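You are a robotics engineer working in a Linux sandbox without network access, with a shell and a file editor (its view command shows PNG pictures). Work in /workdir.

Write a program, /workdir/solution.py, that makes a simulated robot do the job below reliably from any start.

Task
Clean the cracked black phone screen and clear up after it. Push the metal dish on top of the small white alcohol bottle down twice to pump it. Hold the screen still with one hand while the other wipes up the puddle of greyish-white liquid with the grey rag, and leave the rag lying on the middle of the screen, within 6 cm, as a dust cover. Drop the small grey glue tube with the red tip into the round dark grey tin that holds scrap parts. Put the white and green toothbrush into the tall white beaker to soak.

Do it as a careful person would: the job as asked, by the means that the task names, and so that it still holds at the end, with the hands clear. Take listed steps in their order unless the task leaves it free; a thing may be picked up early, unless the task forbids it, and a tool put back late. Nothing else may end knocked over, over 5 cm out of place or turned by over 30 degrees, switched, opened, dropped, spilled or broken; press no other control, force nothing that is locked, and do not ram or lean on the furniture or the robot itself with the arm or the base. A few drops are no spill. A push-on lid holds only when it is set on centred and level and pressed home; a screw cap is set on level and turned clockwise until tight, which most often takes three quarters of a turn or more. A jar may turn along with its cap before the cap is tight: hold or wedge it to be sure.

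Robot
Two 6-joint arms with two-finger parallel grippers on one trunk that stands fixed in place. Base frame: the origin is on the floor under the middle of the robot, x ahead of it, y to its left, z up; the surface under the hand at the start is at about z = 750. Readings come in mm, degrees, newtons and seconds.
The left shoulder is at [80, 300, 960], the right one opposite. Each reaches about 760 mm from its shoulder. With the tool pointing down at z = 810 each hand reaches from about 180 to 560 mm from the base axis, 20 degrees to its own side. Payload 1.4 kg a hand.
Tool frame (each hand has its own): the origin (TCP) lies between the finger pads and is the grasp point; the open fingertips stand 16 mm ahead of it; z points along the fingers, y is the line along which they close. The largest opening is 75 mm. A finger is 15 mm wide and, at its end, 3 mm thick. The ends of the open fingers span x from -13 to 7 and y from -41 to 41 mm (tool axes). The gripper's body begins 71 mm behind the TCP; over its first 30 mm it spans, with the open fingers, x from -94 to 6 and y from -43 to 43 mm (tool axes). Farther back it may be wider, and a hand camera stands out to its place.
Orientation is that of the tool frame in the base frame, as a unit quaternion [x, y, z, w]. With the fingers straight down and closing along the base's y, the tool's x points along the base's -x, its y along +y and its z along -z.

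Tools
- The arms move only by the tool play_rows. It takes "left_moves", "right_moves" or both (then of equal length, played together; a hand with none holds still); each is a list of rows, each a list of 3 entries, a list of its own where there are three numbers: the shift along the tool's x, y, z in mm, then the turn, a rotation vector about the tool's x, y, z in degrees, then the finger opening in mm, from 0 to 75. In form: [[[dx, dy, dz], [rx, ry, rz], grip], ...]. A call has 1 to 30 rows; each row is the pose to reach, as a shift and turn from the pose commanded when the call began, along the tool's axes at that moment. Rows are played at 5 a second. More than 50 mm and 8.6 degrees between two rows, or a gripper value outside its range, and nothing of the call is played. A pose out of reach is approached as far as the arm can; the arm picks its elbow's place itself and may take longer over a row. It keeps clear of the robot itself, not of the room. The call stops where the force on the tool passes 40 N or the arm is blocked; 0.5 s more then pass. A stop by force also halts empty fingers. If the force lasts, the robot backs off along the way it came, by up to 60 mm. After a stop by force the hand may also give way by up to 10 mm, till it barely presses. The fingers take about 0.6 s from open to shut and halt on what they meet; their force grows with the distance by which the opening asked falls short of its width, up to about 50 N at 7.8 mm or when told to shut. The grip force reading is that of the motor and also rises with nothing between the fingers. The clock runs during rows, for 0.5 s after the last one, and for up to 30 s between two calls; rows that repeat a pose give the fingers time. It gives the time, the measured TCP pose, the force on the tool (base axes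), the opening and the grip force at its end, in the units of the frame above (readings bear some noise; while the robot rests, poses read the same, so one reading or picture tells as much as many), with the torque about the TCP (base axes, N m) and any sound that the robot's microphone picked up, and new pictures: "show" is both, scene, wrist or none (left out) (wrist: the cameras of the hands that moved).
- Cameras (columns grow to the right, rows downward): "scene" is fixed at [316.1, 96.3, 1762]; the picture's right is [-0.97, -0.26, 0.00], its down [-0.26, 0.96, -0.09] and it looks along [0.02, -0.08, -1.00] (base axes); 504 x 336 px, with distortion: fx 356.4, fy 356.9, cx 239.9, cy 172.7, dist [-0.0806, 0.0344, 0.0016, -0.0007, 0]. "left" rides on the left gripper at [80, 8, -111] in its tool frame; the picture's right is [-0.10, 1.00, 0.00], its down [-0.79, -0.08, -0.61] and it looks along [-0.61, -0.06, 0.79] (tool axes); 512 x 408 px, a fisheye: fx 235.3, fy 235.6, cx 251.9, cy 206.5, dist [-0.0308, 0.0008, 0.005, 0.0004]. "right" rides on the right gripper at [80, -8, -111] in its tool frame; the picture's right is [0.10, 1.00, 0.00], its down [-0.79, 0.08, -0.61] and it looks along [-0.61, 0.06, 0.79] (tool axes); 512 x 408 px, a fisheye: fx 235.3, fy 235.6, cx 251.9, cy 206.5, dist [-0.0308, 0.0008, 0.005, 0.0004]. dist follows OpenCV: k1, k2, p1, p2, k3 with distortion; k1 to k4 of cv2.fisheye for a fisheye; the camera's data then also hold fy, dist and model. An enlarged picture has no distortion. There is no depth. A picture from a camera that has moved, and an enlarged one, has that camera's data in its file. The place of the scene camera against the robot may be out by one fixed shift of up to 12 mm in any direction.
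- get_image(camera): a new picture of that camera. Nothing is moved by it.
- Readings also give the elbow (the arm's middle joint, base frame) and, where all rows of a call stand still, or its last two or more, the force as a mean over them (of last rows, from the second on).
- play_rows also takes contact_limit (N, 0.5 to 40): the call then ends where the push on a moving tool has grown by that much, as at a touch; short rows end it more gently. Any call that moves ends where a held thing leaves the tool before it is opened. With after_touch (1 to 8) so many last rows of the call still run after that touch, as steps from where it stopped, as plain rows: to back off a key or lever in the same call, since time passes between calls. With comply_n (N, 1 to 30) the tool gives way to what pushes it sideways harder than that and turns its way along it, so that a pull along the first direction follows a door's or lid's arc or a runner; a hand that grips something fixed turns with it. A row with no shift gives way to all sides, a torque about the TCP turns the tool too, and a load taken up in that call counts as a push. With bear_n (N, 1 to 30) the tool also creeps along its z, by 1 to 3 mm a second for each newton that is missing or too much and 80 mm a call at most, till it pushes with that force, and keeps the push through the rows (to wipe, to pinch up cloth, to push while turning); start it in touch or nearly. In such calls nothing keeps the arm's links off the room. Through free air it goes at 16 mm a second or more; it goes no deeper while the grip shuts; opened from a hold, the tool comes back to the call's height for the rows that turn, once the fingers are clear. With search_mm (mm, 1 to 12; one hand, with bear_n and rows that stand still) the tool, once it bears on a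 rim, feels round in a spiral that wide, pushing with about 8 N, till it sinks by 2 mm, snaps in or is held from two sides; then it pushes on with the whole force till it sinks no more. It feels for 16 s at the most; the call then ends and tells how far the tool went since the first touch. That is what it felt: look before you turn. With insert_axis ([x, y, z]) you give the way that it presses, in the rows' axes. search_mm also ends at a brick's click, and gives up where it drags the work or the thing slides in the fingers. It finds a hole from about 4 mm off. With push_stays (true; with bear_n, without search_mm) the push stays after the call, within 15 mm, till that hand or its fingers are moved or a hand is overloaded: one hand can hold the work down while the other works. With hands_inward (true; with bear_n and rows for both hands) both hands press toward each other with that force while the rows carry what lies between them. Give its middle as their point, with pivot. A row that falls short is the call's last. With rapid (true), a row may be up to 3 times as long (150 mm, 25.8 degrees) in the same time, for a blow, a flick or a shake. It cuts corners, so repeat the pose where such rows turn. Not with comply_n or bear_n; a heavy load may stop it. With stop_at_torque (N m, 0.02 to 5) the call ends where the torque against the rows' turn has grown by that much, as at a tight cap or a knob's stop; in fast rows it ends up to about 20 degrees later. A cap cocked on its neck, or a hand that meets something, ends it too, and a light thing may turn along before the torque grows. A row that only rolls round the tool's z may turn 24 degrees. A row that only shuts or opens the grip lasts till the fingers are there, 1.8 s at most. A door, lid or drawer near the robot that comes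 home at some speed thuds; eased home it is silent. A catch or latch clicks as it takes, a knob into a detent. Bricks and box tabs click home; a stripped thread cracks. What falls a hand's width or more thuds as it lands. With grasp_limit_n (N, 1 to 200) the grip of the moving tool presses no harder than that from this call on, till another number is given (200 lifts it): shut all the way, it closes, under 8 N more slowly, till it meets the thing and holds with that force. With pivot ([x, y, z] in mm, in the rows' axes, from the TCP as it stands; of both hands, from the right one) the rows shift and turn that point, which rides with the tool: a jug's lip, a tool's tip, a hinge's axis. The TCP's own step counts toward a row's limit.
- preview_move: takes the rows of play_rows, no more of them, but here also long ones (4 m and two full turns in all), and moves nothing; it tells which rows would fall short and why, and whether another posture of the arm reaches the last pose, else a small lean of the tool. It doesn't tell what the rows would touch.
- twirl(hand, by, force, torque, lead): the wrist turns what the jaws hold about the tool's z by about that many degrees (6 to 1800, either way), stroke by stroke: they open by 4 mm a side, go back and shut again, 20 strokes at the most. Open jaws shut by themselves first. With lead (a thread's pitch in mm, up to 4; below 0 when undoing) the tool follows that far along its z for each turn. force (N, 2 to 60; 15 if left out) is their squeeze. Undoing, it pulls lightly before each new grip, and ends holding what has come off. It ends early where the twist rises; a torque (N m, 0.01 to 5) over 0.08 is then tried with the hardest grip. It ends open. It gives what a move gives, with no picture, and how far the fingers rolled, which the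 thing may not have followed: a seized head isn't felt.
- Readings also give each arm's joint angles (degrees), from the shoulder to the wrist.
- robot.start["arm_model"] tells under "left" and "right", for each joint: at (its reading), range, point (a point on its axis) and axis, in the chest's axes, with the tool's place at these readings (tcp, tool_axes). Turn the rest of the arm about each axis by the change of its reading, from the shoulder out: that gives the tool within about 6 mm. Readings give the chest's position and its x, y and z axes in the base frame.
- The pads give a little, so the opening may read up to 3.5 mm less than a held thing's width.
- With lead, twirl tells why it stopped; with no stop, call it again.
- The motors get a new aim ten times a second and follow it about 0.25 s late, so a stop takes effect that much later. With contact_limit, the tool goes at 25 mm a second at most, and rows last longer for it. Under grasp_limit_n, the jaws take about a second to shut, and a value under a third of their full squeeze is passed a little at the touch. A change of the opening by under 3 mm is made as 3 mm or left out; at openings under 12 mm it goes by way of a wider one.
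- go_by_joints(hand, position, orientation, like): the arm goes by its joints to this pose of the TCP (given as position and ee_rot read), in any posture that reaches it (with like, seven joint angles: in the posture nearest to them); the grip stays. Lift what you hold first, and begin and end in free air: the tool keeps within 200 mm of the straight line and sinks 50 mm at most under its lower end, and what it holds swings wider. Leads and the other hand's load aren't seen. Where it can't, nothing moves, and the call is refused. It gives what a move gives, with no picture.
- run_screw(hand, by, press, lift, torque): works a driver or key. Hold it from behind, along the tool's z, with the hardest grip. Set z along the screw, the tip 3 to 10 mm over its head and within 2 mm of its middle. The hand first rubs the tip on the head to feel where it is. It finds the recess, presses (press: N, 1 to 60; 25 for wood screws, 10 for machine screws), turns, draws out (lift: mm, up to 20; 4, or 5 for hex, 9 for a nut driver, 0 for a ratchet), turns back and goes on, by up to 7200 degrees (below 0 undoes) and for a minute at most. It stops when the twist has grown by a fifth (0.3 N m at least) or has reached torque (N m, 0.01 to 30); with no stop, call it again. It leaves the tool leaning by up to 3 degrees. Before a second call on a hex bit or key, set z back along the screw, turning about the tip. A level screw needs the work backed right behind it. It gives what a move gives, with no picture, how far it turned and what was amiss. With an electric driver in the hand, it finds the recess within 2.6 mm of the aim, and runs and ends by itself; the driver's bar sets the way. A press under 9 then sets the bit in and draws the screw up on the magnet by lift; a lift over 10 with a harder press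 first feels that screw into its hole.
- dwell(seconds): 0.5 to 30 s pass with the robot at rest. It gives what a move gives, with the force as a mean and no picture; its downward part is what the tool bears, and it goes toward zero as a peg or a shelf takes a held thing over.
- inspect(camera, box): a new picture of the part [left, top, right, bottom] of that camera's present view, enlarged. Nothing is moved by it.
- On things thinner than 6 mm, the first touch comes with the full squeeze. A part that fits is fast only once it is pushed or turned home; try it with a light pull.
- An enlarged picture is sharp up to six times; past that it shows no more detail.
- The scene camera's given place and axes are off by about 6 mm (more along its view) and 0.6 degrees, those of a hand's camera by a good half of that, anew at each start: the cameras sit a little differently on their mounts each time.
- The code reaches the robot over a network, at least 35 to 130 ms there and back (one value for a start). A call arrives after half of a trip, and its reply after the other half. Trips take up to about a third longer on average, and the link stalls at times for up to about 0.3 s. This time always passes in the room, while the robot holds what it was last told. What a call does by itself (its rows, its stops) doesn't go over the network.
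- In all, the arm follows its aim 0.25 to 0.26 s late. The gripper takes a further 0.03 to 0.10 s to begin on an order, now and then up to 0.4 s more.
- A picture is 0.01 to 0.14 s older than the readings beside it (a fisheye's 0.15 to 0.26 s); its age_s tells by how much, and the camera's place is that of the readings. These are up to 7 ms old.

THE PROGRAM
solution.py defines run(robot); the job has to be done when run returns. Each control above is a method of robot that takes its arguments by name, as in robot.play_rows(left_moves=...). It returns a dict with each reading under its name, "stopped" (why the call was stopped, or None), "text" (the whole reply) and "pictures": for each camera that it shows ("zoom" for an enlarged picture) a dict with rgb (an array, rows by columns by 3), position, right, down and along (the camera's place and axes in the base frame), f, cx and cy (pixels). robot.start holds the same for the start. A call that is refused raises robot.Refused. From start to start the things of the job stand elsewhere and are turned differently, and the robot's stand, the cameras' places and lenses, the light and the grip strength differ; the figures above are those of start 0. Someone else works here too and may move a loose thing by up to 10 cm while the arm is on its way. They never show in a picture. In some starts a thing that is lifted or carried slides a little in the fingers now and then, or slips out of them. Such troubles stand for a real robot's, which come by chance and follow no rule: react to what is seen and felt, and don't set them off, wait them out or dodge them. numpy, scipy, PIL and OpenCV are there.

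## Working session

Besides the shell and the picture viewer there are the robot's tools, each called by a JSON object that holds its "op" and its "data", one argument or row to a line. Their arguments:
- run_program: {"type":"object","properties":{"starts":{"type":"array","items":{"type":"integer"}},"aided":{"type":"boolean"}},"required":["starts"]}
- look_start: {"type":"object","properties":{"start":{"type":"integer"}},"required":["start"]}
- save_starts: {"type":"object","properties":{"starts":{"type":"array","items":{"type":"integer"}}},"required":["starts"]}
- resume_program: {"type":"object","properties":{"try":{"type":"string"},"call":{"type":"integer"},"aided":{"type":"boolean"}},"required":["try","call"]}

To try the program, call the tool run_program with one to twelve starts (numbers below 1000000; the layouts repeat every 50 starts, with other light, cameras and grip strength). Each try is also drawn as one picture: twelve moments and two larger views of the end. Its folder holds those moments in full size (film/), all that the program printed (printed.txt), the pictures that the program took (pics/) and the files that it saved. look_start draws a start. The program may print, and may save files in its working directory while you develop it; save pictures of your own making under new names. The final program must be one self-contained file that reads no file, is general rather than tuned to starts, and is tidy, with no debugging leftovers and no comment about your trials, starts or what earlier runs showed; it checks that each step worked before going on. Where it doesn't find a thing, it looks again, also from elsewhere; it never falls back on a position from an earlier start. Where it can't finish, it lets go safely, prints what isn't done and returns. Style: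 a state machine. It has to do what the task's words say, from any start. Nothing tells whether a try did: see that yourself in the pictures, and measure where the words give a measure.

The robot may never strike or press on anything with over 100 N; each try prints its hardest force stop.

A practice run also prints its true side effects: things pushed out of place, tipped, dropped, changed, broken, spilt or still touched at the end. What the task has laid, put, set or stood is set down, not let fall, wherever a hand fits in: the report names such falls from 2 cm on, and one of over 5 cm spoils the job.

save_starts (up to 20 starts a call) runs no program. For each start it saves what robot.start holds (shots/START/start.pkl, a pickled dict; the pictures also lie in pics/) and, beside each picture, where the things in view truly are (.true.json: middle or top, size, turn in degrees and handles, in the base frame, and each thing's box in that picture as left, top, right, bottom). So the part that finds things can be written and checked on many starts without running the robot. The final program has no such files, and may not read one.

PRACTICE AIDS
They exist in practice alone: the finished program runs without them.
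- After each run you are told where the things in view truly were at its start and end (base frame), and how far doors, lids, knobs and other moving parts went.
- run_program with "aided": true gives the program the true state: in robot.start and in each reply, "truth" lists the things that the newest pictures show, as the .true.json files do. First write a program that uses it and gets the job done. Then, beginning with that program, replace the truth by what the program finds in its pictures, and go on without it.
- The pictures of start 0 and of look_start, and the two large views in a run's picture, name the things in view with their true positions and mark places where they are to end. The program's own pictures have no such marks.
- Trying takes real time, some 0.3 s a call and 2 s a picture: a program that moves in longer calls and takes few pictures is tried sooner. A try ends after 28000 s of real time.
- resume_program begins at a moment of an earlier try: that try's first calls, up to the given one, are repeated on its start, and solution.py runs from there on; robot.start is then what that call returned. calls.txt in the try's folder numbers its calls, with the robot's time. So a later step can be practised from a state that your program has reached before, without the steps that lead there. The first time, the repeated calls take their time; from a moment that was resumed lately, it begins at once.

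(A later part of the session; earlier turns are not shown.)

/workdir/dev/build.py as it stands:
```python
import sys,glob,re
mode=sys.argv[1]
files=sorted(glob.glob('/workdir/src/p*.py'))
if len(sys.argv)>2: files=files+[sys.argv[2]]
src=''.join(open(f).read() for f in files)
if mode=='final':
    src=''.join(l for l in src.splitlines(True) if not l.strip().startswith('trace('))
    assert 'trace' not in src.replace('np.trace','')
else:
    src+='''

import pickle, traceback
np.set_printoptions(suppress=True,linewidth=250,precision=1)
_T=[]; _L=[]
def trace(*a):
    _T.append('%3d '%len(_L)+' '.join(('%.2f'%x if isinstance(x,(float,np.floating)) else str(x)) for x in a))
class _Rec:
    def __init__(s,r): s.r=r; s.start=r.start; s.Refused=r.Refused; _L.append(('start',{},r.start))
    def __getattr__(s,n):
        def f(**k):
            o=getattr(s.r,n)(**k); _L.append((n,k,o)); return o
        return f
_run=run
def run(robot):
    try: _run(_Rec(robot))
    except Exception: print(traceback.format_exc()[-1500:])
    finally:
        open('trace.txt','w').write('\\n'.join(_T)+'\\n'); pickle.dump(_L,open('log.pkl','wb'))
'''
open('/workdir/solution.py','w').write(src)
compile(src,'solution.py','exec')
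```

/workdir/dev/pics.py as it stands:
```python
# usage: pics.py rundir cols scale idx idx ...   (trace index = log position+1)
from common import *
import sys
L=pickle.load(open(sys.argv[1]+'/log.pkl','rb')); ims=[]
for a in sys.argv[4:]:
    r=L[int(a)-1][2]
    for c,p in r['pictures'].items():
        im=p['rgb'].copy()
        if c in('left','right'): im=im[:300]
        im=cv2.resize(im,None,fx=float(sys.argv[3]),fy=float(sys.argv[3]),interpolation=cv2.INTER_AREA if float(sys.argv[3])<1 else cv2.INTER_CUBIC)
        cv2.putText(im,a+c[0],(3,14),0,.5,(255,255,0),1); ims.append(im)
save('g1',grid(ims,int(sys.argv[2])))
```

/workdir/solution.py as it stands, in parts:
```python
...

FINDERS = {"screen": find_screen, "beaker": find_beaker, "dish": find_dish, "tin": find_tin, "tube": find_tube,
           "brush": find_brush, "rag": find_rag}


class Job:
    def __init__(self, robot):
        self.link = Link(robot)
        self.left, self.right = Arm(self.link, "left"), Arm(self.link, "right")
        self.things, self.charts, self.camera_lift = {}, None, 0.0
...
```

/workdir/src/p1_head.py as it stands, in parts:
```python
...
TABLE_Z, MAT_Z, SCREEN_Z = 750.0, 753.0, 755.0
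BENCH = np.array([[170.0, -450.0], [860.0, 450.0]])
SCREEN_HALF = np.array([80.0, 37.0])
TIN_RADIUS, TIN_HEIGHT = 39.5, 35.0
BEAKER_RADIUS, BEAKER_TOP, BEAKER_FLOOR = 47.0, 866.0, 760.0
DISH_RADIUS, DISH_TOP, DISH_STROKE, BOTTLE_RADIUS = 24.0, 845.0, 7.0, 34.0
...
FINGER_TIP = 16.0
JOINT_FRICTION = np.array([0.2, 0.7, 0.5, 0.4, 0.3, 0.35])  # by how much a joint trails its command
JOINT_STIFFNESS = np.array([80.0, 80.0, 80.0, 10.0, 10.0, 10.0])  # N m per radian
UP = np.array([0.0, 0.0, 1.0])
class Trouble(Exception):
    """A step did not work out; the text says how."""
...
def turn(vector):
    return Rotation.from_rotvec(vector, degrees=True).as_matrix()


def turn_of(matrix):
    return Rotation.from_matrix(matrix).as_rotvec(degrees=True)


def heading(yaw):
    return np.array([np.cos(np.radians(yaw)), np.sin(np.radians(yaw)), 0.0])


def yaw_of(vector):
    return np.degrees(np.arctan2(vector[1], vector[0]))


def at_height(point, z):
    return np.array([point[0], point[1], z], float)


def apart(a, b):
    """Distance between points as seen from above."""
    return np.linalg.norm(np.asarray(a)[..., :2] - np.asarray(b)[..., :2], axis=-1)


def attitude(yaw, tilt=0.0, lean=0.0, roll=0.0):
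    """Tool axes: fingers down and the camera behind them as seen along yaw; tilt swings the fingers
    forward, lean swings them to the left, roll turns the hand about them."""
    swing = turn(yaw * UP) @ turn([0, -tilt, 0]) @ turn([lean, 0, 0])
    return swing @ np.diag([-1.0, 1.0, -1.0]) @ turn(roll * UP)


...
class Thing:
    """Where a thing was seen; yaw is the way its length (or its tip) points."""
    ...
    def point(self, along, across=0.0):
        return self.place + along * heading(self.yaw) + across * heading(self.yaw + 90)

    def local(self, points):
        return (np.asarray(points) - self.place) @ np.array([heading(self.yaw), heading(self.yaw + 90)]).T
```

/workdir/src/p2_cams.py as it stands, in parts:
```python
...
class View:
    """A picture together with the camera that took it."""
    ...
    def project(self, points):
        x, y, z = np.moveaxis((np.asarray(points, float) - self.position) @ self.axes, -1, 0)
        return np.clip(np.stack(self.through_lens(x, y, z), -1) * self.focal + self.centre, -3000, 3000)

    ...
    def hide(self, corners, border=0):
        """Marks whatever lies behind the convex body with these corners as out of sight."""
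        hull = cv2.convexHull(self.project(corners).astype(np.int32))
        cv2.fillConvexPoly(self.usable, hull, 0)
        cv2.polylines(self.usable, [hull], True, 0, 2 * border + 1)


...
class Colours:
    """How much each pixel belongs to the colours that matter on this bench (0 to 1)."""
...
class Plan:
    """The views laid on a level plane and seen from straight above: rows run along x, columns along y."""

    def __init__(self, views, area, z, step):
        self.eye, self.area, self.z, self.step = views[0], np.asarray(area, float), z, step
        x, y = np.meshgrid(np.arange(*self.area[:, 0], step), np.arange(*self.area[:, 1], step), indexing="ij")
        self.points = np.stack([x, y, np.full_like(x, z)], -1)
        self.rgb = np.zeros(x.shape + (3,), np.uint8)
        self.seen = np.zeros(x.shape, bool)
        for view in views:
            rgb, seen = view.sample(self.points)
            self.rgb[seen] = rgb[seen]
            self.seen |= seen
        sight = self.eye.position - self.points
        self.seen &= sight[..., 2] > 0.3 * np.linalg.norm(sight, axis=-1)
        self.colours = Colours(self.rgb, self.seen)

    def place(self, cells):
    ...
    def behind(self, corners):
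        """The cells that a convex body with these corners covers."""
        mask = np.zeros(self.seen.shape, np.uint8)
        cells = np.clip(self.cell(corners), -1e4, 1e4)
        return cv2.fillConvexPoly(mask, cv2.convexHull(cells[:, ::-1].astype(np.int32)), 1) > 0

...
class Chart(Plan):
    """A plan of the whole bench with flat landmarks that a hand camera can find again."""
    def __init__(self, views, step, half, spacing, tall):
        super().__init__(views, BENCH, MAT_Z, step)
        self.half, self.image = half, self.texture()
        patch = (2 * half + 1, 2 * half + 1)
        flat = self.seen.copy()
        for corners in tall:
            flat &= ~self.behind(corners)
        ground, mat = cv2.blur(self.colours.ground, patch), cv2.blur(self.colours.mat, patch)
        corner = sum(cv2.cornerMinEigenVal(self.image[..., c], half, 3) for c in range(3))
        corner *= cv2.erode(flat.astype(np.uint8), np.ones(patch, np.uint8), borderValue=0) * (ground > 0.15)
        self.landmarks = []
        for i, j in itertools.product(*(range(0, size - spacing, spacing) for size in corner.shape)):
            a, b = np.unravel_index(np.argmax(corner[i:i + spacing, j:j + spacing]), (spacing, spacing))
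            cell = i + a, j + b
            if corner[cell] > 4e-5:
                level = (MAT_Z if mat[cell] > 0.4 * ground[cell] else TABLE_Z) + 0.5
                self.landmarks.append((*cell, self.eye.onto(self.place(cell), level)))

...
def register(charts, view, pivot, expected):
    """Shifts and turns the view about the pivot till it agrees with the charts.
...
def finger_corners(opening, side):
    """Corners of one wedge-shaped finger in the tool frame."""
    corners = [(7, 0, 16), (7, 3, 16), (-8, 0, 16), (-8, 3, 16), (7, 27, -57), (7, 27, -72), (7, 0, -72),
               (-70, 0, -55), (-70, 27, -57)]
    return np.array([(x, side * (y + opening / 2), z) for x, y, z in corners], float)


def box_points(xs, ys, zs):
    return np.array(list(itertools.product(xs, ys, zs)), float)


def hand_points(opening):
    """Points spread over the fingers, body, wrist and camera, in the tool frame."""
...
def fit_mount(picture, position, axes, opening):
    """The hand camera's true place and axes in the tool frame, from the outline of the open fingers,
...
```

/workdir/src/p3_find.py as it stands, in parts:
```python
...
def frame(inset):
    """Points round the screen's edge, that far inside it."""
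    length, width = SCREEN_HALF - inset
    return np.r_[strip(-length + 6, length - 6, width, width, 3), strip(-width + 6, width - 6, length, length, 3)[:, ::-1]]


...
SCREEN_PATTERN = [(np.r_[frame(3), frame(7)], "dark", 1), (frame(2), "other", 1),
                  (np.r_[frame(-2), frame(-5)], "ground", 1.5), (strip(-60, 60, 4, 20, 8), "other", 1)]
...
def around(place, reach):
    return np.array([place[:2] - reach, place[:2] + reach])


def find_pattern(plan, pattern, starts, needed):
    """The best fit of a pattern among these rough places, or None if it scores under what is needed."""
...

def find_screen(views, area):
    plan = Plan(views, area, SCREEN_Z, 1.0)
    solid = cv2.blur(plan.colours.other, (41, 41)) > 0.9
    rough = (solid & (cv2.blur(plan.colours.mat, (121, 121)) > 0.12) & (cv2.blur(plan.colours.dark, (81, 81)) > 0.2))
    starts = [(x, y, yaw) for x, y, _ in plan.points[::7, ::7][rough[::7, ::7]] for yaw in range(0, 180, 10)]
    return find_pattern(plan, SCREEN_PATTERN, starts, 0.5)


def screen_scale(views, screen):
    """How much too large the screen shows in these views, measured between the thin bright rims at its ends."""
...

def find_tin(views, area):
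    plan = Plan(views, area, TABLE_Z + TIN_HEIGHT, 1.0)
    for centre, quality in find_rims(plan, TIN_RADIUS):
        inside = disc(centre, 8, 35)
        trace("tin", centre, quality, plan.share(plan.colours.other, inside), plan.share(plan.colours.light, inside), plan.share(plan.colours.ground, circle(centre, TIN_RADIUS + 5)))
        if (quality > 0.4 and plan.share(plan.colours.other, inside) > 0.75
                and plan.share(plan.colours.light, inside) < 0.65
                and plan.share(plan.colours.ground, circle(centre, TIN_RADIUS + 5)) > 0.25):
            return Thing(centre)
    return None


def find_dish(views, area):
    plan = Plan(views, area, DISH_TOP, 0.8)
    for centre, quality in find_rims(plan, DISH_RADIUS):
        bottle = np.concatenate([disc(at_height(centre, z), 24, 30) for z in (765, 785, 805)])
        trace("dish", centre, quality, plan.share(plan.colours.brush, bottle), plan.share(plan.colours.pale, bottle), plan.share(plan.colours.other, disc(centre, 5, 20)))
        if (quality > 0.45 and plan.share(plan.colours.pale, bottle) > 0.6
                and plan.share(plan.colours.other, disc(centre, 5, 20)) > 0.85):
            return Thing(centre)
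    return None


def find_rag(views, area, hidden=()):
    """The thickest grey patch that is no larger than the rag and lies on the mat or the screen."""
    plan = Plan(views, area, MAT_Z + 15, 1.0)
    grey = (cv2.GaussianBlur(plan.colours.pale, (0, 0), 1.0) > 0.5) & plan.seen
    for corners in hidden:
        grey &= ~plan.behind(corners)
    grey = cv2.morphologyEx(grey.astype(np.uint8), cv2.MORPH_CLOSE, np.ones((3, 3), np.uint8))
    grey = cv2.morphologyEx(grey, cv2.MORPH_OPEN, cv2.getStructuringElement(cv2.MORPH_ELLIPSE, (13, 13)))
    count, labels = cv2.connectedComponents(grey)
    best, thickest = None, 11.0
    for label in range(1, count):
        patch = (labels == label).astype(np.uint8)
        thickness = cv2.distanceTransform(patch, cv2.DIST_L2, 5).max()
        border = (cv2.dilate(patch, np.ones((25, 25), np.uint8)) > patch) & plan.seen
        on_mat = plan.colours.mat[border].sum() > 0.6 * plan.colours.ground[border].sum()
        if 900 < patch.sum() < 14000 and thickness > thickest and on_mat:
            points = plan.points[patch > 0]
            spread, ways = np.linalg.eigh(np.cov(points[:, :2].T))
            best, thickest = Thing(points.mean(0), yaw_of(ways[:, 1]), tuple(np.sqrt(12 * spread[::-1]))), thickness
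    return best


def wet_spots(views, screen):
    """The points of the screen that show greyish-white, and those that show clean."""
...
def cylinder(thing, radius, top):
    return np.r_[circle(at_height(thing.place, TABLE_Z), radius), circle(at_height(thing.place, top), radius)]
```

```bash
cd /workdir; d=$(ls -d runs/*_start9 | tail -1); grep -v -E "^ *[0-9]+ (pattern|tin|length)" $d/trace.txt | sed 's/  */ /g' | cut -c1-260 | tail -62
```

```text
 10 spot tube Thing(place=array([395.4, 105.8, 754. ]), yaw=np.float64(177.02087690960678), size=(0.0, 0.0))
 10 spot brush Thing(place=array([ 499.2, -230.6, 762. ]), yaw=np.float64(45.17922006898429), size=(0.0, 0.0))
 10 learn left [398.4 302.9 885.1] sd [14.5 12.7 9.8 2.5 3.1 3.6] -> [-7.5 -2.3 1.5 0.7 2.1 2.2] [1.5 1.9 2.7 0.3 0.4 0.2]
 10 learn right [ 397.6 -298.8 884.3] sd [14.5 12.7 9.8 2.5 3.1 3.6] -> [-8.3 -6.4 1.8 -1. 0.2 6.3] [0.8 0.9 1.2 0.2 0.3 0.1]
 10 pump pose (-20, 60, -105) 16.24
 10 travel left [646.3 49.4 948.9] lift 0
 11 play left 22 {} tips [560. 77.6 816.2] miss [ 1. -0.2 0.5] F [-6.8 2. 1.2] w 0.00 None 18.30
 12 learn left [559. 78.7 832.1] sd [5.1 4.5 6.5 1.6 1.6 0.4] -> None None
 12 dish [690. 48.4 845. ] 0.25 0.93 0.88 1.00
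 12 dish [764.4 147.6 845. ] 0.49 0.30 0.28 1.00
 12 dish [592.4 71.6 845. ] 0.48 0.09 0.08 0.01
 12 dish [598.8 -53.2 845. ] 0.50 0.07 0.00 0.01
 12 dish [633.2 32.4 845. ] 0.23 0.73 0.67 1.00
 12 dish [690. 39.6 845. ] 0.23 1.00 0.98 1.00
 12 dish [601.2 76.4 845. ] 0.37 0.10 0.09 0.01
 12 dish [693.2 -30.8 845. ] 0.23 1.00 0.85 1.00
 12 dish [637.2 -20.4 845. ] 0.21 0.76 0.61 0.99
 12 dish [640.4 34.8 845. ] 0.21 0.72 0.67 1.00
 12 dish [598.8 66.8 845. ] 0.33 0.08 0.06 0.05
 12 dish [764.4 140.4 845. ] 0.33 0.44 0.39 1.00
 12 spot dish None
 12 beaker [567. 81. 866.] 0.51 0.21 0.23
 12 beaker [574. 89. 866.] 0.64 0.43 0.04
 12 beaker [673. 18. 866.] 0.29 1.00 1.00
 12 beaker [604. 1. 866.] 0.28 0.50 0.85
 12 beaker [605. -7. 866.] 0.31 0.68 0.84
 12 beaker [479. 69. 866.] 0.32 0.24 0.20
 12 beaker [477. 80. 866.] 0.32 0.26 0.37
 12 beaker [687. 37. 866.] 0.20 1.00 1.00
 12 beaker [691. 138. 866.] 0.63 1.00 1.00
 12 spot beaker Thing(place=array([691., 138., 866.]), yaw=0.0, size=(0.0, 0.0))
 12 travel left [707.9 28.3 903. ] lift 100
 13 play left 3 {} tips [568.2 76.1 858.9] miss [17. -4.3 -1.2] F [ 3.4 -1.7 -4.6] w 0.00 None 20.40
 14 play left 13 {} tips [702.9 24.2 920.6] miss [-14.4 5.2 -2.8] F [-4.2 0.9 1.1] w 0.00 None 23.70
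 15 play left 1 {} tips [715.3 17.4 889.2] miss [-2.5 -1.3 -5.7] F [-16.3 4.2 0.7] w 0.00 None 24.50
 16 learn left [705.4 26.9 897.3] sd [ 6.2 6.6 11. 1.1 1.8 1.6] -> [ 0.6 -1.4 -9.4 0.7 1.1 1.2] [1.6 1.7 1.2 0.4 0.6 0.4]
 16 dish [714.8 18.8 845. ] 0.84 0.78 0.97 1.00
 16 spot dish Thing(place=array([714.8, 18.8, 845. ]), yaw=0.0, size=(0.0, 0.0))
 16 beaker [605. 15. 866.] 0.90 1.00 1.00
 16 spot beaker Thing(place=array([605., 15., 866.]), yaw=0.0, size=(0.0, 0.0))
 17 play left 1 {} tips [716.1 17.5 863.1] miss [ 0.8 -1.1 3.1] F [11.5 -3.9 -0.7] w 0.00 None 26.00
 18 play left 1 {} tips [712.5 19.4 851.9] miss [-2.4 0.9 -8.1] F [-15.6 2.8 1.2] w 0.00 None 27.30
 19 play left 1 {} tips [715.2 16.8 859.5] miss [-0.1 -1.7 -0.5] F [ 5.3 -2.1 -2.3] w 0.00 None 28.10
 20 play left 1 {} tips [714.8 18.5 859.3] miss [-0.4 0.1 -0.7] F [-3.5 0.5 -1.5] w 0.00 None 28.90
 21 learn left [704.7 28.1 867.3] sd [1.9 2.1 1.9 0.4 0.6 0.4] -> [-0.3 -1.4 0.9 -0.1 0. -0.2] [1.6 1.9 1.3 0.4 0.6 0.4]
 21 dish [714.8 21.2 845. ] 0.89 0.82 0.95 1.00
 21 spot dish Thing(place=array([714.8, 21.2, 845. ]), yaw=0.0, size=(0.0, 0.0))
 22 play left 4 {} tips [714.7 19.3 843. ] miss [-0.4 0.8 -2. ] F [ 2.3 -0.4 0.2] w 0.00 None 30.80
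 23 learn left [704.6 28.9 851. ] sd [1.9 2.3 1.9 0.4 0.6 0.4] -> None None
 23 dish F 0 [2.4] [[725.0, 25.0, 790.0]] tips model [-0.1 0.5 -2. ] seen [-0.1 0.5 -2. ] lag [-0.1 0.6 0.4 -0.3 0.3 0.1] lead [0. 0. 0. 0. 0. 0.] T [0.5 1.2 0. ]
 24 play left 4 {} tips [714.2 19.2 836.7] miss [-0.7 0.5 -6.6] F [-6.6 1.4 4.1] w 0.00 None 32.60
 25 learn left [704.2 28.6 844.9] sd [1.9 2.3 1.9 0.4 0.6 0.4] -> None None
 25 dish F 3 [6.7] [[725.0, 25.0, 790.0]] tips model [-0.6 0.4 -8.3] seen [-0.6 0.4 -8.3] lag [ 0.2 1.7 1. 2.4 1. -0.2] lead [ 0. 1.5 0.9 3.2 1.1 -0.7] T [-0.2 -0.8 -0.1]
 26 play left 4 {} tips [714.5 20.5 835. ] miss [-0.3 1.7 -6.7] F [ 1.3 -0.7 4.2] w 0.00 None 34.60
 27 learn left [704.5 29.8 843.2] sd [1.9 2.2 1.9 0.4 0.6 0.4] -> None None
 27 dish F 6 [7.0] [[725.0, 25.0, 790.0]] tips model [ -0.3 1.7 -10. ] seen [ -0.3 1.7 -10. ] lag [ 0.1 1.9 2.8 4.8 1.3 -0.8] lead [ 0. 2.9 1.8 6.4 2.1 -1.3] T [ 0. -0.3 0.9]
 28 play left 4 {} tips [713.7 19.6 832.8] miss [-1.1 0.8 -7.3] F [ 4.1 -0.2 7.5] w 0.00 None 36.40
 29 learn left [703.7 29. 841.2] sd [1.9 2.2 1.9 0.4 0.6 0.4] -> None None
 29 dish F 9 [7.0] [[725.0, 25.0, 790.0]] tips model [ -1.1 0.8 -12.2] seen [ -1.1 0.8 -12.2] lag [ 0.1 3.1 4. 7.7 2.4 -1.4] lead [ 0. 4.4 2.8 9.6 3.2 -2. ] T [-0.1 -0.9 0.3]
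 30 play left 4 {} tips [715.7 17.5 843. ] miss [ 0.3 -0.9 4. ] F [-7.1 1.8 2. ] w 0.00 stopped in row 4 (left hand): the arm was blocked; the commanded pose is now the measured one 38.60
 31 learn left [705.5 27.1 850.8] sd [1.9 2.3 1.9 0.4 0.6 0.4] -> None None
 31 dish F 12 [2.8] [[725.0, 25.0, 790.0]] tips model [ 0.9 -1.3 -2. ] seen [ 0.9 -1.3 -2. ] lag [-0. 0.7 0.5 0.4 0.3 -0.3] lead [ 0. 5.9 3.7 12.8 4.2 -2.6] T [-1. -1.2 -0.5]
```

```bash
cd /workdir/dev; python3 pics.py ../runs/008_start9 2 1.2 12 16 21 27
```

```text
(no output)
```

View /workdir/view/g1.png

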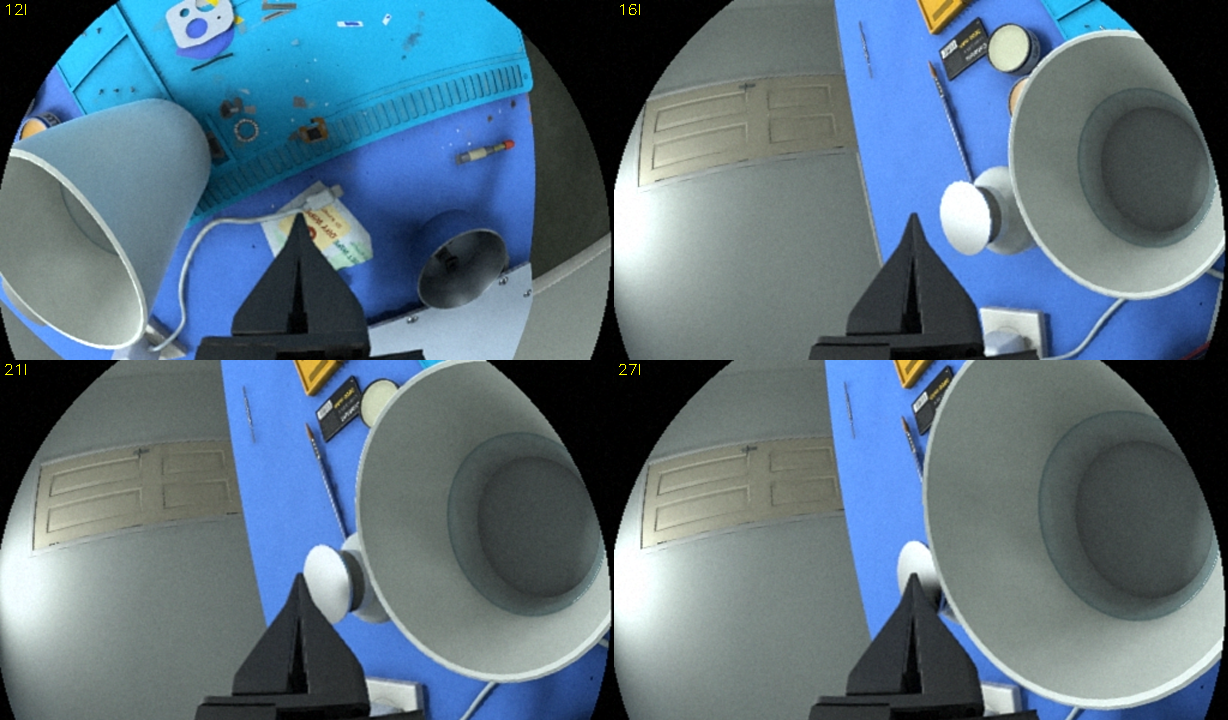

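```bash
cd /workdir; cat > src/p4_arm.py <<'E'
# -------------------------------------------------------------------------------------------- arms

class Kinematics:
    """An arm's joints, as its readings count them."""

    def __init__(self, start, name):
        model, chest = start["arm_model"][name], np.array(start["chest position"])
        self.real = np.linalg.norm(model["axis"], axis=1) > 0.5
        self.rest, limits = np.array(model["at"])[self.real], np.array(model["range"])[self.real]
        self.pivots, self.shafts = np.array(model["point"])[self.real] + chest, np.array(model["axis"])[self.real]
        self.tool = np.array(model["tcp"]) + chest, Rotation.from_matrix(np.array(model["tool_axes"]).T).as_matrix()
        self.low, self.high = limits[:, 0] + [0, 0, 15, 0, 0, 0], limits[:, 1]

    def forward(self, joints):
        """The tool's position and axes, and each joint's pivot and shaft."""
        rotation, shift, pivots, shafts = np.eye(3), np.zeros(3), [], []
        for pivot, shaft, step in zip(self.pivots, self.shafts, turn(self.shafts * (joints - self.rest)[:, None])):
            pivots.append(rotation @ pivot + shift)
            shafts.append(rotation @ shaft)
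            rotation = rotation @ step
            shift = pivots[-1] - rotation @ pivot
        return rotation @ self.tool[0] + shift, rotation @ self.tool[1], np.array(pivots), np.array(shafts)

    def inverse(self, position, axes, joints=None):
        """The joints nearest to a pose, and whether they reach it."""
        joints = self.rest if joints is None else joints
        for _ in range(20):
            at, facing, pivots, shafts = self.forward(joints)
            miss = np.r_[position - at, 3 * turn_of(axes @ facing.T)]
            if np.linalg.norm(miss) < 0.05:
                return joints, True
            slope = np.r_[np.radians(np.cross(shafts, at - pivots).T), 3 * shafts.T]
            step = np.linalg.solve(slope.T @ slope + 0.005 * np.eye(6), slope.T @ miss)
            joints = np.clip(joints + step * min(1, 25 / np.abs(step).max()), self.low, self.high)
        return joints, False

    def roomy(self, joints):
        """Whether every joint is well within its range and the elbow is far from straight."""
        return np.all(joints > self.low + [5, 5, 20, 5, 5, 7]) and np.all(joints < self.high - [5, 5, 5, 4, 5, 7])

    def give(self, joints, force):
        """By how much the soft joints must be led for the fingertips to push with this force."""
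        at, axes, pivots, shafts = self.forward(joints)
        return np.degrees(np.cross(shafts, at + FINGER_TIP * axes[:, 2] - pivots) @ force / 1000 / JOINT_STIFFNESS)


class Link:
    """The robot, with the newest readings kept at hand."""

    def __init__(self, robot):
        self.robot, self.readings = robot, robot.start

    def call(self, control, **arguments):
        try:
            reply = getattr(self.robot, control)(**arguments)
        except self.robot.Refused as refusal:
            raise Trouble(f"{control} was refused ({refusal})") from refusal
        if "left_position" in reply:
            self.readings = reply
        return reply


class Arm:
    """One arm, moved in the chart's frame.

    The readings miss the true pose. That error is modelled (joint offsets, sag, a shift and turn of the chart
    and of the tool) and refined by a Kalman filter with each picture that can be matched against the chart."""

    ERROR_SPREAD = np.r_[1, 1, 1, 2, 2, 3, 0, 0.7, 0.7, 2, 2, 0, 9, 9, 4, 0.4, 0.4, 0.6, 2, 2, 2, 1.5, 1.5, 1.5]
    ERROR_DRIFT = np.r_[0.08, 0.08, 0.08, 0.15, 0.15, 0.15, np.zeros(6), 0.6, 0.6, 0.6, 0.1, 0.1, 0.1, np.zeros(6)]

    def __init__(self, link, name):
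        self.link, self.name, self.side = link, name, 1 if name == "left" else -1
        self.kinematics = Kinematics(link.readings, name)
        self.grip = min(self.opening(), 75.0)
        self.lag, self.lead = np.zeros(6), np.zeros(6)  # command less reading: by friction, and for a push
        self.load = np.zeros((0, 3))  # points of what the hand holds, in the tool frame
        self.error, self.doubt = np.zeros(len(self.ERROR_SPREAD)), np.diag(self.ERROR_SPREAD ** 2)
        *self.mount, self.mount_quality = fit_mount(link.readings["pictures"][name], *self.read_pose(), self.grip)

    # -- where it is

    def read(self, what):
        return np.array(self.link.readings[f"{self.name}_{what}"], float)

    def read_pose(self):
        return self.read("position"), Rotation.from_quat(self.read("ee_rot")).as_matrix()

    def joints(self):
        return self.kinematics.inverse(*self.read_pose(), self.read("joint angles")[self.kinematics.real])[0]

    def opening(self):
        return float(self.read("gripper_width"))

    def sensitivity(self, joints):
        """How each term of the error model shifts and turns the tool."""
        at, axes, pivots, shafts = self.kinematics.forward(joints)
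        by_joint = np.r_[np.radians(np.cross(shafts, at - pivots).T), shafts.T]
        load = np.sum(np.cross(at + axes @ [-44, 0, -110] - pivots, -UP) * shafts, 1) / 300
        by_chart = np.eye(6)
        by_chart[:3, 3:] = np.radians(np.cross(np.eye(3), at - [400, 0, TABLE_Z]).T)
        return np.c_[by_joint, by_joint * load, by_chart, np.kron(np.eye(2), axes)]

    def pose(self, joints=None):
        """Where the tool truly is, now or at these joints."""
        joints = self.joints() if joints is None else joints
        position, axes = self.kinematics.forward(joints)[:2]
        change = self.sensitivity(joints) @ self.error
        return position + change[:3], turn(change[3:]) @ axes

    def tips(self):
        position, axes = self.pose()
        return position + FINGER_TIP * axes[:, 2]

    def aim(self, position, axes):
        """The joints at which the tool is truly in this pose, or None if it cannot be."""
        joints = self.kinematics.inverse(position, axes)[0]
        for _ in range(2):
            change = self.sensitivity(joints) @ self.error
            joints, reached = self.kinematics.inverse(position - change[:3], turn(-change[3:]) @ axes, joints)
            if not reached:
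                return None
        return joints

    def reaches(self, position, axes):
        joints = self.aim(position, axes)
        return joints is not None and self.kinematics.roomy(joints)

    def bearing(self, place):
        return yaw_of(place - self.kinematics.pivots[0])

    # -- moving

    def path(self, position, axes, stride=35, joints=None):
        """Joints to pass on the straight way to a pose, easing in and out; the tool turns as its joints allow."""
        joints, goal = self.joints() if joints is None else joints, self.aim(position, axes)
        if goal is None:
            raise Trouble(f"a place is out of the {self.name} arm's reach")
        start, end, travel = self.kinematics.forward(joints)[0], self.kinematics.forward(goal)[0], goal - joints
        turning = np.linalg.norm(np.linalg.norm(travel[[0, 5]], 1) * np.array([1, 0, 0]) + [0, travel[1:4].sum(), travel[4]])
        count = int(1.6 * max(np.linalg.norm(end - start) / stride, turning / 6)) + 3
        way = [joints]
        for share in (1 - np.cos(np.pi * np.arange(1, count + 1) / count)) / 2:
            facing = self.kinematics.forward(joints + travel * share)[1]
            following, reached = self.kinematics.inverse(start + (end - start) * share, facing, way[-1])
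            if not reached:
                return [joints + travel * share for share in np.linspace(0, 1, 2 * count)[1:]]
            way.append(following)
        return way[1:]

    def play(self, way, push=(0, 0, 0), **options):
        """Passes these joints, each led by what friction holds it back, and ends pushing with that force."""
        joints, lag, rows = self.joints(), self.lag, []
        position, axes = self.kinematics.forward(joints + lag + self.lead)[:2]
        leads = np.linspace(self.lead, self.kinematics.give(way[-1], push), len(way) + 1)[1:]
        for following, lead in zip(way, leads):
            lag, joints = np.clip(lag + 4 * (following - joints), -JOINT_FRICTION, JOINT_FRICTION), following
            place, facing = self.kinematics.forward(joints + lag + lead)[:2]
            rows.append([(axes.T @ (place - position)).tolist(), turn_of(axes.T @ facing).tolist(), float(self.grip)])
        stopped = self.link.call("play_rows", **{f"{self.name}_moves": rows}, **options)["stopped"]
        trailing = joints + lag + leads[-1] - self.joints()
        self.lag = np.clip(trailing, -JOINT_FRICTION, JOINT_FRICTION) * (not stopped)
        self.lead = (trailing - self.lag) * (np.any(push) and not stopped and "bear_n" not in options)
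        trace("play", self.name, len(rows), np.array(push), {k: v for k, v in options.items() if k != "insert_axis"}, "tips", self.tips(), "miss", self.read_pose()[0] - self.kinematics.forward(joints)[0], "F", self.read("wrist_force"), "w", self.opening(), stopped, self.link.readings["time_s"])
        if stopped:
            raise Trouble(f"the {self.name} arm {stopped}")

    def move(self, position, axes=None, stride=35, within=np.inf):
        """Goes straight to a pose through free air and, if asked, works off what friction leaves."""
        axes = self.pose()[1] if axes is None else axes
        for _ in range(4):
            way = self.path(position, axes, stride)
            for first in range(0, len(way), 30):
                self.play(way[first:first + 30])
            if np.linalg.norm(self.pose()[0] - position) < within:
                return

    def shift(self, offset, stride=35):
        self.move(self.pose()[0] + offset, stride=stride)

    def bear(self, force, way, **options):
        """Passes these joints while the tool creeps down till it pushes with that force."""
        self.play(way, bear_n=force, insert_axis=(self.read_pose()[1].T @ -UP).tolist(), **options)

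    def ease(self):
        """Takes a push away without moving."""
        if np.any(self.lead):
            self.play([self.joints()] * 4)

    def set_grip(self, opening, **options):
        self.grip = opening
        self.play([self.joints()] * 2, **options)

    # -- seeing

    def hide_in(self, view):
        """Marks what this hand and its load cover in a view."""
        position, axes = self.pose()
        parts = [finger_corners(self.opening(), side) for side in (-1, 1)] + [box_points([8, -94], [-50, 50], [-66, -200])]
        for part in parts + [self.load] * (len(self.load) > 0):
            view.hide(position + part @ axes.T, 3)

    def view(self, picture):
        """This hand's picture with the camera's best known pose."""
        view, (position, axes) = View(picture), self.pose()
        view.position, view.axes = position + axes @ self.mount[0], axes @ self.mount[1]
        rows, columns = np.indices(view.usable.shape)
        view.usable[np.hypot(columns - view.centre[0], rows - view.centre[1]) > 1.02 * view.focal[0]] = 0
        self.hide_in(view)
        return view

    def learn(self, charts, view):
        """Matches a view against the charts and refines the error model by it."""
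        effect = self.sensitivity(self.joints())
        self.doubt = self.doubt + np.diag(self.ERROR_DRIFT ** 2)
        expected = effect @ self.doubt @ effect.T
        found = register(charts, view, self.pose()[0], expected)
        trace("learn", self.name, self.pose()[0], "sd", np.sqrt(np.diag(expected)), "->", found and found[0], found and np.sqrt(np.diag(found[1])))
        if found:
            gain = self.doubt @ effect.T @ np.linalg.inv(expected)
            self.error = self.error + gain @ found[0]
            self.doubt = self.doubt - gain @ (expected - found[1]) @ gain.T
        return bool(found)

    def look(self, charts):
        view = self.view(self.link.call("get_image", camera=self.name)["pictures"][self.name])
        self.learn(charts, view)
        return view


@dataclass
class Reach:
    """A way to put the fingertips to a thing: how far along it, at what height, and how the hand is turned."""
    along: float
    level: float
    axes: np.ndarray
    opening: float = 0.0
    aligned: bool = False  # the axes are given against the thing's yaw

    def pose(self, thing, lift=0.0):
        axes = turn(thing.yaw * UP) @ self.axes if self.aligned else self.axes
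        return at_height(thing.point(self.along), self.level + lift) - FINGER_TIP * axes[:, 2], axes

    def points(self, thing):
        position, axes = self.pose(thing)
        return position + hand_points(self.opening) @ axes.T


def clearance(points, solids, rings=()):
    """The least gap between points and upright cylinders, each given as (place, radius, top); rings are hollow."""
    gaps = [np.maximum(apart(points, place) - radius, points[:, 2] - top).min() for place, radius, top in solids]
    gaps += [np.maximum(np.abs(apart(points, place) - radius) - 2, points[:, 2] - top).min() for place, radius, top in rings]
    return min(gaps, default=np.inf)


E
cat > src/p5_job.py <<'E'
# --------------------------------------------------------------------------------------- the bench

class Bench:
    """What is known of the bench, and the ways to look at it and to move over it."""

    SHAPES = {"beaker": (BEAKER_RADIUS + 1, BEAKER_TOP), "dish": (BOTTLE_RADIUS, DISH_TOP),
              "tin": (TIN_RADIUS + 1, TABLE_Z + TIN_HEIGHT), "rag": (36, MAT_Z + 32)}

    def __init__(self, robot):
        self.link = Link(robot)
        self.left, self.right = Arm(self.link, "left"), Arm(self.link, "right")
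        self.things, self.charts, self.camera_lift = {}, None, 0.0

    # -- seeing

    def scene_view(self, picture):
        view = View(picture)
        view.position[2] += self.camera_lift
        return view

    def scene_views(self, area, zoom=3.0):
        """Enlarged pictures of the scene camera that cover an area of the bench."""
        whole = self.scene_view(self.link.call("get_image", camera="scene")["pictures"]["scene"])
        size = np.array(whole.rgb.shape[1::-1])
        tile = np.round(size / zoom)
        pixels = whole.project(box_points(np.arange(*area[:, 0], 15), np.arange(*area[:, 1], 15), [TABLE_Z]))
        low, high = np.maximum(pixels.min(0) - 4, 0), np.minimum(pixels.max(0) + 4, size)
        counts = np.maximum(np.ceil((high - low - 8) / (tile - 8)), 1).astype(int)
        views = [whole]
        for corner in itertools.product(*map(np.linspace, low, high - tile, counts)):
            corner = np.clip(np.round(corner), 0, size - tile)
            if np.all((pixels > corner + 6) & (pixels < corner + tile - 6), 1).sum() > 12:
                box = [int(value) for value in (*corner, *(corner + tile))]
                views.append(self.scene_view(self.link.call("inspect", camera="scene", box=box)["pictures"]["zoom"]))
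        return views

    def outline(self, name):
        """Corners of a convex body round a thing."""
        thing = self.things[name]
        if name == "screen":
            return np.array([thing.point(*(SCREEN_HALF * corner)) for corner in itertools.product((-1, 1), repeat=2)])
        return cylinder(thing, self.SHAPES[name][0] + 2, self.SHAPES[name][1])

    def spot(self, name, views, area):
        """Looks for a thing in these views and notes where it is."""
        lookalikes = {"rag": ("beaker", "dish", "screen"), "tin": ("beaker",), "dish": ("beaker",)}.get(name, ())
        hidden = [self.outline(other) for other in lookalikes if other in self.things]
        found = FINDERS[name](views, area, hidden) if lookalikes else FINDERS[name](views, area)
        trace("spot", name, found)
        if found:
            self.things[name] = found
        return found

    def sight(self, arm, name):
        """Looks with a hand's camera for a thing, and for the tall things beside it, near where they were."""
        view = arm.look(self.charts)
        return self.spot(name, [view], around(self.things[name].place, 190))

    def locate(self, name):
        raise Trouble(f"the {name} is nowhere to be seen")

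    # -- moving

    def obstacles(self, but=()):
        return [(self.things[name].place, *shape) for name, shape in self.SHAPES.items()
                if name in self.things and name not in but]

    def raised(self, arm, position, axes, level):
        """A pose within reach at that level, as nearly over this one as can be."""
        bearing = arm.bearing(position)
        for back, tilt in sorted(itertools.product(range(0, 130, 20), (0, 12, 24, 36)), key=sum):
            pose = at_height(position - back * heading(bearing), level), turn(-tilt * heading(bearing + 90)) @ axes
            if arm.reaches(*pose):
                return pose
        return position, axes

    def travel(self, arm, position, axes, but=()):
        """Goes to a pose by a way that is high enough for the hand and its load to clear what stands on the bench."""
        points, start, routes = np.r_[hand_points(max(arm.opening(), arm.grip)), arm.load], arm.pose(), []
        for level in min(start[0][2], position[2]) + np.arange(0, 260, 25):
            ends = [self.raised(arm, *end, level) if level > end[0][2] + 5 else end for end in (start, (position, axes))]
            way = [arm.pose(joints) for joints in arm.path(*ends[1], 45, arm.aim(*ends[0]))]
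            swept = np.concatenate([place + points @ facing.T for place, facing in ends + way])
            routes.append((min(clearance(swept, self.obstacles(but)), swept[:, 2].min() - MAT_Z), ends))
            if routes[-1][0] > 25:
                break
        gap, ends = max(routes, key=lambda route: route[0])
        trace("travel", arm.name, position, "levels", len(routes), "gap", gap)
        if gap < 10:
            raise Trouble(f"the {arm.name} hand has no clear way")
        for stop in (*ends, (position, axes)):
            if stop is not start:
                arm.move(*stop)
                start = stop

    def park(self, arm):
        self.travel(arm, np.array([300.0, 325.0 * arm.side, 1080.0]), attitude(0, 35))

    def close_in(self, arm, name, plan, high, low):
        """Brings the hand low over a thing, finding it anew on the way down; gives the reach that plan chose."""
        for attempt in range(4):
            before, reach = self.things[name], plan()
            arm.grip = arm.grip if len(arm.load) else reach.opening
            self.travel(arm, *reach.pose(before, high))
            if not self.sight(arm, name):
                self.locate(name)
            elif self.things[name].stays(before, reach.aligned):
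                arm.move(*reach.pose(self.things[name], low), within=4)
                found = self.sight(arm, name)
                if self.things[name].stays(before, reach.aligned) and (found or attempt):
                    return reach
        raise Trouble(f"the hand could not close in on the {name}")

    def survey(self):
        first = self.link.readings
        for arm in (self.left, self.right):
            self.park(arm)
        views = self.scene_views(np.array([[230.0, -380.0], [800.0, 380.0]]))
        screen = find_screen(views, BENCH)
        height = views[0].position[2] - SCREEN_Z
        lift = height / screen_scale(views, screen) - height
        self.camera_lift += lift
        for view in views:
            view.position[2] += lift
        for name in FINDERS:
            self.spot(name, views, BENCH)
        self.wet = self.things["screen"].local(wet_spots(views, self.things["screen"])[0])
        tall = [self.outline(name) for name in self.SHAPES if name in self.things]
        self.charts = [Chart(views, 2.5, 8, 7, tall), Chart(views, 1.25, 10, 13, tall)]
        now, self.link.readings = self.link.readings, first
        for arm in (self.left, self.right):
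            arm.learn(self.charts, arm.view(first["pictures"][arm.name]))
        self.link.readings = now

    def best(self, arm, thing, options, lift):
        """Of (merit, reach) pairs, the best reach that the arm can take up, also from that much higher."""
        for merit, reach in sorted(options, key=lambda option: -option[0]):
            if arm.reaches(*reach.pose(thing)) and arm.reaches(*reach.pose(thing, lift)):
                trace("best", merit, reach.along, reach.opening, arm.aim(*reach.pose(thing)))
                return reach
        raise Trouble(f"the {arm.name} hand has no room there")

    def plan_pump(self):
        arm, dish, options = self.left, self.things["dish"], []
        for swing, tilt, roll in itertools.product(range(-30, 31, 10), range(20, 71, 5), (-105, -90, -75, 75, 90, 105)):
            reach = Reach(0, DISH_TOP - DISH_STROKE, attitude(arm.bearing(dish.place) + swing, tilt, 0, roll))
            gap = clearance(reach.points(dish), self.obstacles(but=["dish"]))
            if gap > 3:
                options.append((min(gap, 25) - 0.25 * tilt - 0.1 * abs(swing) - 0.05 * abs(abs(roll) - 90), reach))
        return self.best(arm, dish, options, 65)
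E
python3 - <<'E'
h=open('/workdir/src/p1_head.py').read()
h=h.rstrip('\n')+'''

    def stays(self, before, in_yaw=False):
        """Whether it is where it was seen before, as far as two sightings agree."""
        turned = heading(self.yaw) @ heading(before.yaw) < np.cos(np.radians(15))
        return apart(self.place, before.place) < 14 and not (in_yaw and turned)


'''
open('/workdir/src/p1_head.py','w').write(h)
f=open('/workdir/src/p3_find.py').read()
f=f.replace('''    return find_pattern(plan, SCREEN_PATTERN, starts, 0.5)
''','''    screen = find_pattern(plan, SCREEN_PATTERN, starts, 0.6)
    return screen and Thing(screen.place, screen.yaw % 180)
''').replace('''def find_screen(views, area):
''','''def find_screen(views, area):
    """The screen; its yaw points to its left end."""
''')
f=f.replace('''def find_tin(views, area):
    plan = Plan(views, area, TABLE_Z + TIN_HEIGHT, 1.0)
''','''def find_tin(views, area, hidden=()):
    plan = Plan(views, area, TABLE_Z + TIN_HEIGHT, 1.0, hidden)
''').replace('''def find_dish(views, area):
    plan = Plan(views, area, DISH_TOP, 0.8)
''','''def find_dish(views, area):
    plan = Plan(views, area, DISH_TOP, 0.8)
''').replace('''    plan = Plan(views, area, MAT_Z + 15, 1.0)
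    grey = (cv2.GaussianBlur(plan.colours.pale, (0, 0), 1.0) > 0.5) & plan.seen
    for corners in hidden:
        grey &= ~plan.behind(corners)
''','''    plan = Plan(views, area, MAT_Z + 15, 1.0, hidden)
    grey = (cv2.GaussianBlur(plan.colours.pale, (0, 0), 1.0) > 0.5) & plan.seen
''')
f=f.rstrip('\n')+'''


FINDERS = {"screen": find_screen, "beaker": find_beaker, "dish": find_dish, "tin": find_tin, "tube": find_tube,
           "brush": find_brush, "rag": find_rag}


'''
open('/workdir/src/p3_find.py','w').write(f)
c=open('/workdir/src/p2_cams.py').read()
c=c.replace("def __init__(self, views, area, z, step):","def __init__(self, views, area, z, step, hidden=()):")
c=c.replace('''        self.colours = Colours(self.rgb, self.seen)
''','''        for corners in hidden:
            self.seen &= ~self.behind(corners)
        self.colours = Colours(self.rgb, self.seen)
''')
c=c.replace('''        super().__init__(views, BENCH, MAT_Z, step)
''','''        super().__init__(views, BENCH, MAT_Z, step, tall)
''').replace('''        flat = self.seen.copy()
        for corners in tall:
            flat &= ~self.behind(corners)
''','').replace("cv2.erode(flat.astype","cv2.erode(self.seen.astype")
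open('/workdir/src/p2_cams.py','w').write(c)
j=open('/workdir/src/p5_job.py').read()
j=j.replace(''', "dish": ("beaker",)}''','}')
open('/workdir/src/p5_job.py','w').write(j)
E
cd dev; cat > x4.py <<'E'

def tr(name,key=None):
    return [t.get(key) if key else t for t in _L[-1][2]['truth'] if name in t['name']]
def run(robot):
    job=Bench(robot); job.survey(); L,R=job.left,job.right
    reach=job.close_in(L,'dish',job.plan_pump,65,28); dish=job.things['dish']
    for i in range(2):
        L.move(*reach.pose(dish,17),stride=12,within=3)
        L.play(L.path(*reach.pose(dish),5),push=-6*UP)
        job.link.call('get_image',camera='left'); trace('  dish',tr('dish','now'),L.tips()-dish.place)
        L.ease(); L.move(*reach.pose(dish,22),stride=12)
        job.link.call('get_image',camera='left'); trace('  dish',tr('dish','now'),L.tips()-dish.place)
    hold=Reach(62,SCREEN_Z,attitude(-90,0,-28),0,True)
    job.close_in(L,'screen',lambda:hold,70,22); s=job.things['screen']
    L.move(*hold.pose(s,6),stride=10,within=3)
    L.bear(2,[L.joints()]*5); L.play([L.joints()]*5,push=-8*UP); L.look(job.charts); trace('  screen',tr('screen','centre'),tr('screen','yaw'))
    rag=job.things['rag']; g=Reach(0,MAT_Z+8,attitude((rag.yaw+90)%180-90),62)
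    job.close_in(R,'rag',lambda:g,75,35); rag=job.things['rag']
    R.move(*g.pose(rag),stride=10); R.set_grip(0); R.shift(50*UP); R.load=box_points([-30,30],[-22,22],[0,25]); del job.things['rag']
    R.look(job.charts)
    axes=attitude(s.yaw-90,0,12)
    def at(u,v,z): return at_height(s.point(u,v),z)-16*axes[:,2],axes
    R.move(*at(-60,0,SCREEN_Z+35),within=3); R.look(job.charts); L.look(job.charts)
    # pass 1: position control, tips 5 mm above the glass
    R.move(*at(-60,0,SCREEN_Z+5),stride=10,within=2); L.look(job.charts)
    R.move(*at(5,0,SCREEN_Z+5),stride=10); R.move(*at(-60,0,SCREEN_Z+40)); L.look(job.charts); trace('  screen',tr('screen','centre'),tr('screen','yaw'))
    # pass 2: bear
    R.move(*at(-60,-18,SCREEN_Z+8),stride=10); R.bear(1.5,[R.joints()]*4); L.look(job.charts)
    for u,v in ((8,-18),(8,0),(-60,0),(-60,18),(8,18)):
        R.bear(1.5,R.path(*at(u,v,R.tips()[2]),10)); trace('   at',s.local(R.tips()),(u,v))
    R.shift(40*UP); R.move(*at(-110,0,SCREEN_Z+70)); L.look(job.charts); trace('  screen',tr('screen','centre'),tr('screen','yaw'),L.tips(),L.read('wrist_force')); R.look(job.charts)
    R.move(*at(-60,-18,SCREEN_Z+30));R.move(*at(-60,-18,SCREEN_Z+8),stride=10); R.bear(3,[R.joints()]*4)
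    for u,v in ((8,-18),(8,0),(-60,0),(-60,18),(8,18),(8,8),(-60,8),(-60,-8),(8,-8)):
        R.bear(3,R.path(*at(u,v,R.tips()[2]),10)); trace('   at',s.local(R.tips()),(u,v))
    R.shift(40*UP); R.move(*at(-110,0,SCREEN_Z+70)); L.look(job.charts); trace('  screen',tr('screen','centre'),tr('screen','yaw'),L.tips(),L.read('wrist_force')); R.look(job.charts)
    job.link.call('inspect',camera='left',box=[130,40,380,240])
    R.move(*at(-5,0,SCREEN_Z+35)); R.move(*at(-5,0,SCREEN_Z+8),stride=10); R.set_grip(45); R.load=R.load[:0]; R.shift(60*UP); L.look(job.charts); R.look(job.charts)
    job.park(R); L.ease(); L.shift(50*UP); job.park(L); job.scene_views(around(s.place,110))
E
python3 build.py dev x4.py
cat > tr.sh <<'E'
#!/bin/bash
# usage: tr.sh START [from] [to] [extra exclude]
d=$(ls -d /workdir/runs/*_start$1 | tail -1)
grep -v -E "^ *[0-9]+ (pattern|tin|length|dish \[|beaker \[${4:+|$4})" $d/trace.txt | awk -v a=${2:-0} -v b=${3:-9999} '$1>=a && $1<=b' | sed -E 's/np.float64//g; s/Thing\(place=array//; s/\[0 0 0\] //; s/\{\} //; s/ None ([0-9.]+)$/ t\1/; s/(\.[0-9])[0-9]{3,}/\1/g; s/, size=\(0.0, 0.0\)\)//; s/  +/ /g; s/\[ /[/g; s/ \]/]/g' | cut -c1-220
E
chmod +x tr.sh
```

```text
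(no output)
```

{"op": "run_program", "data": {
  "starts": [9],
  "aided": true
}}

```text
start 9: the program ran to its end; ended at 65 s after 42 calls; force stops 0; side effects: none; picture: runs/009_start9/film.png
truly, at the start (base frame, mm): alcohol dish middle [725.0, 25.0, 843.0], slid to -0.0 (shut 0.0, open 7.0); grey cleaning rag middle [383.0, -199.0, 767.0], its own corners [[352.0, -185.0, 762.0], [367.0, -173.0, 756.0], [358.0, -184.0, 756.0], [360.0, -199.0, 755.0]], 30% lying open; cracked phone screen middle [397.0, -87.0, 754.0], turned -93.0 degrees; small glue tube middle [404.0, 112.0, 754.0], turned -3.0 degrees; scrap tin middle [450.0, 185.0, 768.0], turned -90.0 degrees; cleaning brush middle [508.0, -224.0, 761.0], turned 45.0 degrees; waste water beaker middle [615.0, 20.0, 811.0], turned -90.0 degrees; tweezer leaf middle [439.0, -279.0, 757.0], turned to -0.0 degrees (shut 0.0, open 3.0); black tweezers middle [437.0, -282.0, 754.0], turned -132.0 degrees; cross precision screwdriver middle [487.0, -290.0, 759.0], turned 26.0 degrees; flux syringe middle [480.0, -317.0, 759.0], turned 26.0 degrees; flux brush middle [502.0, -294.0, 756.0], turned 26.0 degrees; steel probe middle [498.0, -274.0, 755.0], turned 18.0 degrees; dead camera module middle [450.0, 202.0, 757.0], turned -90.0 degrees; nylon pry stick middle [502.0, -260.0, 754.0], turned 26.0 degrees; dead camera module middle [458.0, 185.0, 757.0], turned -70.0 degrees
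truly, at the end (base frame, mm): alcohol dish middle [725.0, 25.0, 843.0], slid to -0.0 (shut 0.0, open 7.0); grey cleaning rag middle [383.0, -199.0, 767.0], its own corners [[352.0, -185.0, 762.0], [367.0, -173.0, 756.0], [358.0, -184.0, 756.0], [360.0, -199.0, 755.0]], 30% lying open; cracked phone screen middle [397.0, -87.0, 754.0], turned -93.0 degrees; small glue tube middle [404.0, 112.0, 754.0], turned -3.0 degrees; scrap tin middle [450.0, 185.0, 768.0], turned -90.0 degrees; cleaning brush middle [508.0, -224.0, 761.0], turned 45.0 degrees; waste water beaker middle [615.0, 20.0, 811.0], turned -90.0 degrees; sensor flex board middle [515.0, 56.0, 755.0], turned -90.0 degrees; steel opening pick middle [524.0, -61.0, 753.0], turned -90.0 degrees; dead camera module middle [458.0, 185.0, 757.0], turned -70.0 degrees; camera lens cover middle [540.0, -41.0, 755.0], turned -90.0 degrees; plastic opening pick middle [547.0, -27.0, 754.0], turned -5.0 degrees; charging plug middle [528.0, 99.0, 755.0], turned 94.0 degrees; dead camera module middle [450.0, 202.0, 757.0], turned -90.0 degrees; silicone repair mat middle [497.0, -148.0, 753.0], turned -90.0 degrees; double wipe sachet middle [538.0, 131.0, 751.0], turned -74.0 degrees
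truly, parts that move: alcohol dish slides from 0 (shut) to 7 (open) mm: -0 at the start, -0 to 7 on the way, -0 at the end; tweezer leaf turns from 0 (shut) to 3 (open) degrees: -0 at the start, -0 to -0 on the way, -0 at the end; heat switch turns from -9 (shut) to 9 (open) degrees: -9 at the start, -9 to -9 on the way, -9 at the end; vacuum switch turns from -9 (shut) to 9 (open) degrees: -9 at the start, -9 to -9 on the way, -9 at the end; microscope head slides from 0 (shut) to 30 (open) mm: 30 at the start, 30 to 30 on the way, 30 at the end; focus knob turns from 0 (shut) to 270 (open) degrees: 269.8 at the start, 269.8 to 269.8 on the way, 269.8 at the end; flip phone lid turns from 0 (shut) to 160 (open) degrees: -0 at the start, -0 to -0 on the way, -0 at the end
Traceback (most recent call last):
  File "solution.py", line 1046, in run
    try: _run(_Rec(robot))
         ~~~~^^^^^^^^^^^^^
  File "solution.py", line 1006, in run
    job.close_in(L,'screen',lambda:hold,70,22); s=job.things['screen']
    ~~~~~~~~~~~~^^^^^^^^^^^^^^^^^^^^^^^^^^^^^^
  File "solution.py", line 948, in close_in
    self.locate(name)
    ~~~~~~~~~~~^^^^^^
  File "solution.py", line 902, in locate
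    raise Trouble(f"the {name} is nowhere to be seen")
<run_path>.Trouble: the screen is nowhere to be seen
```

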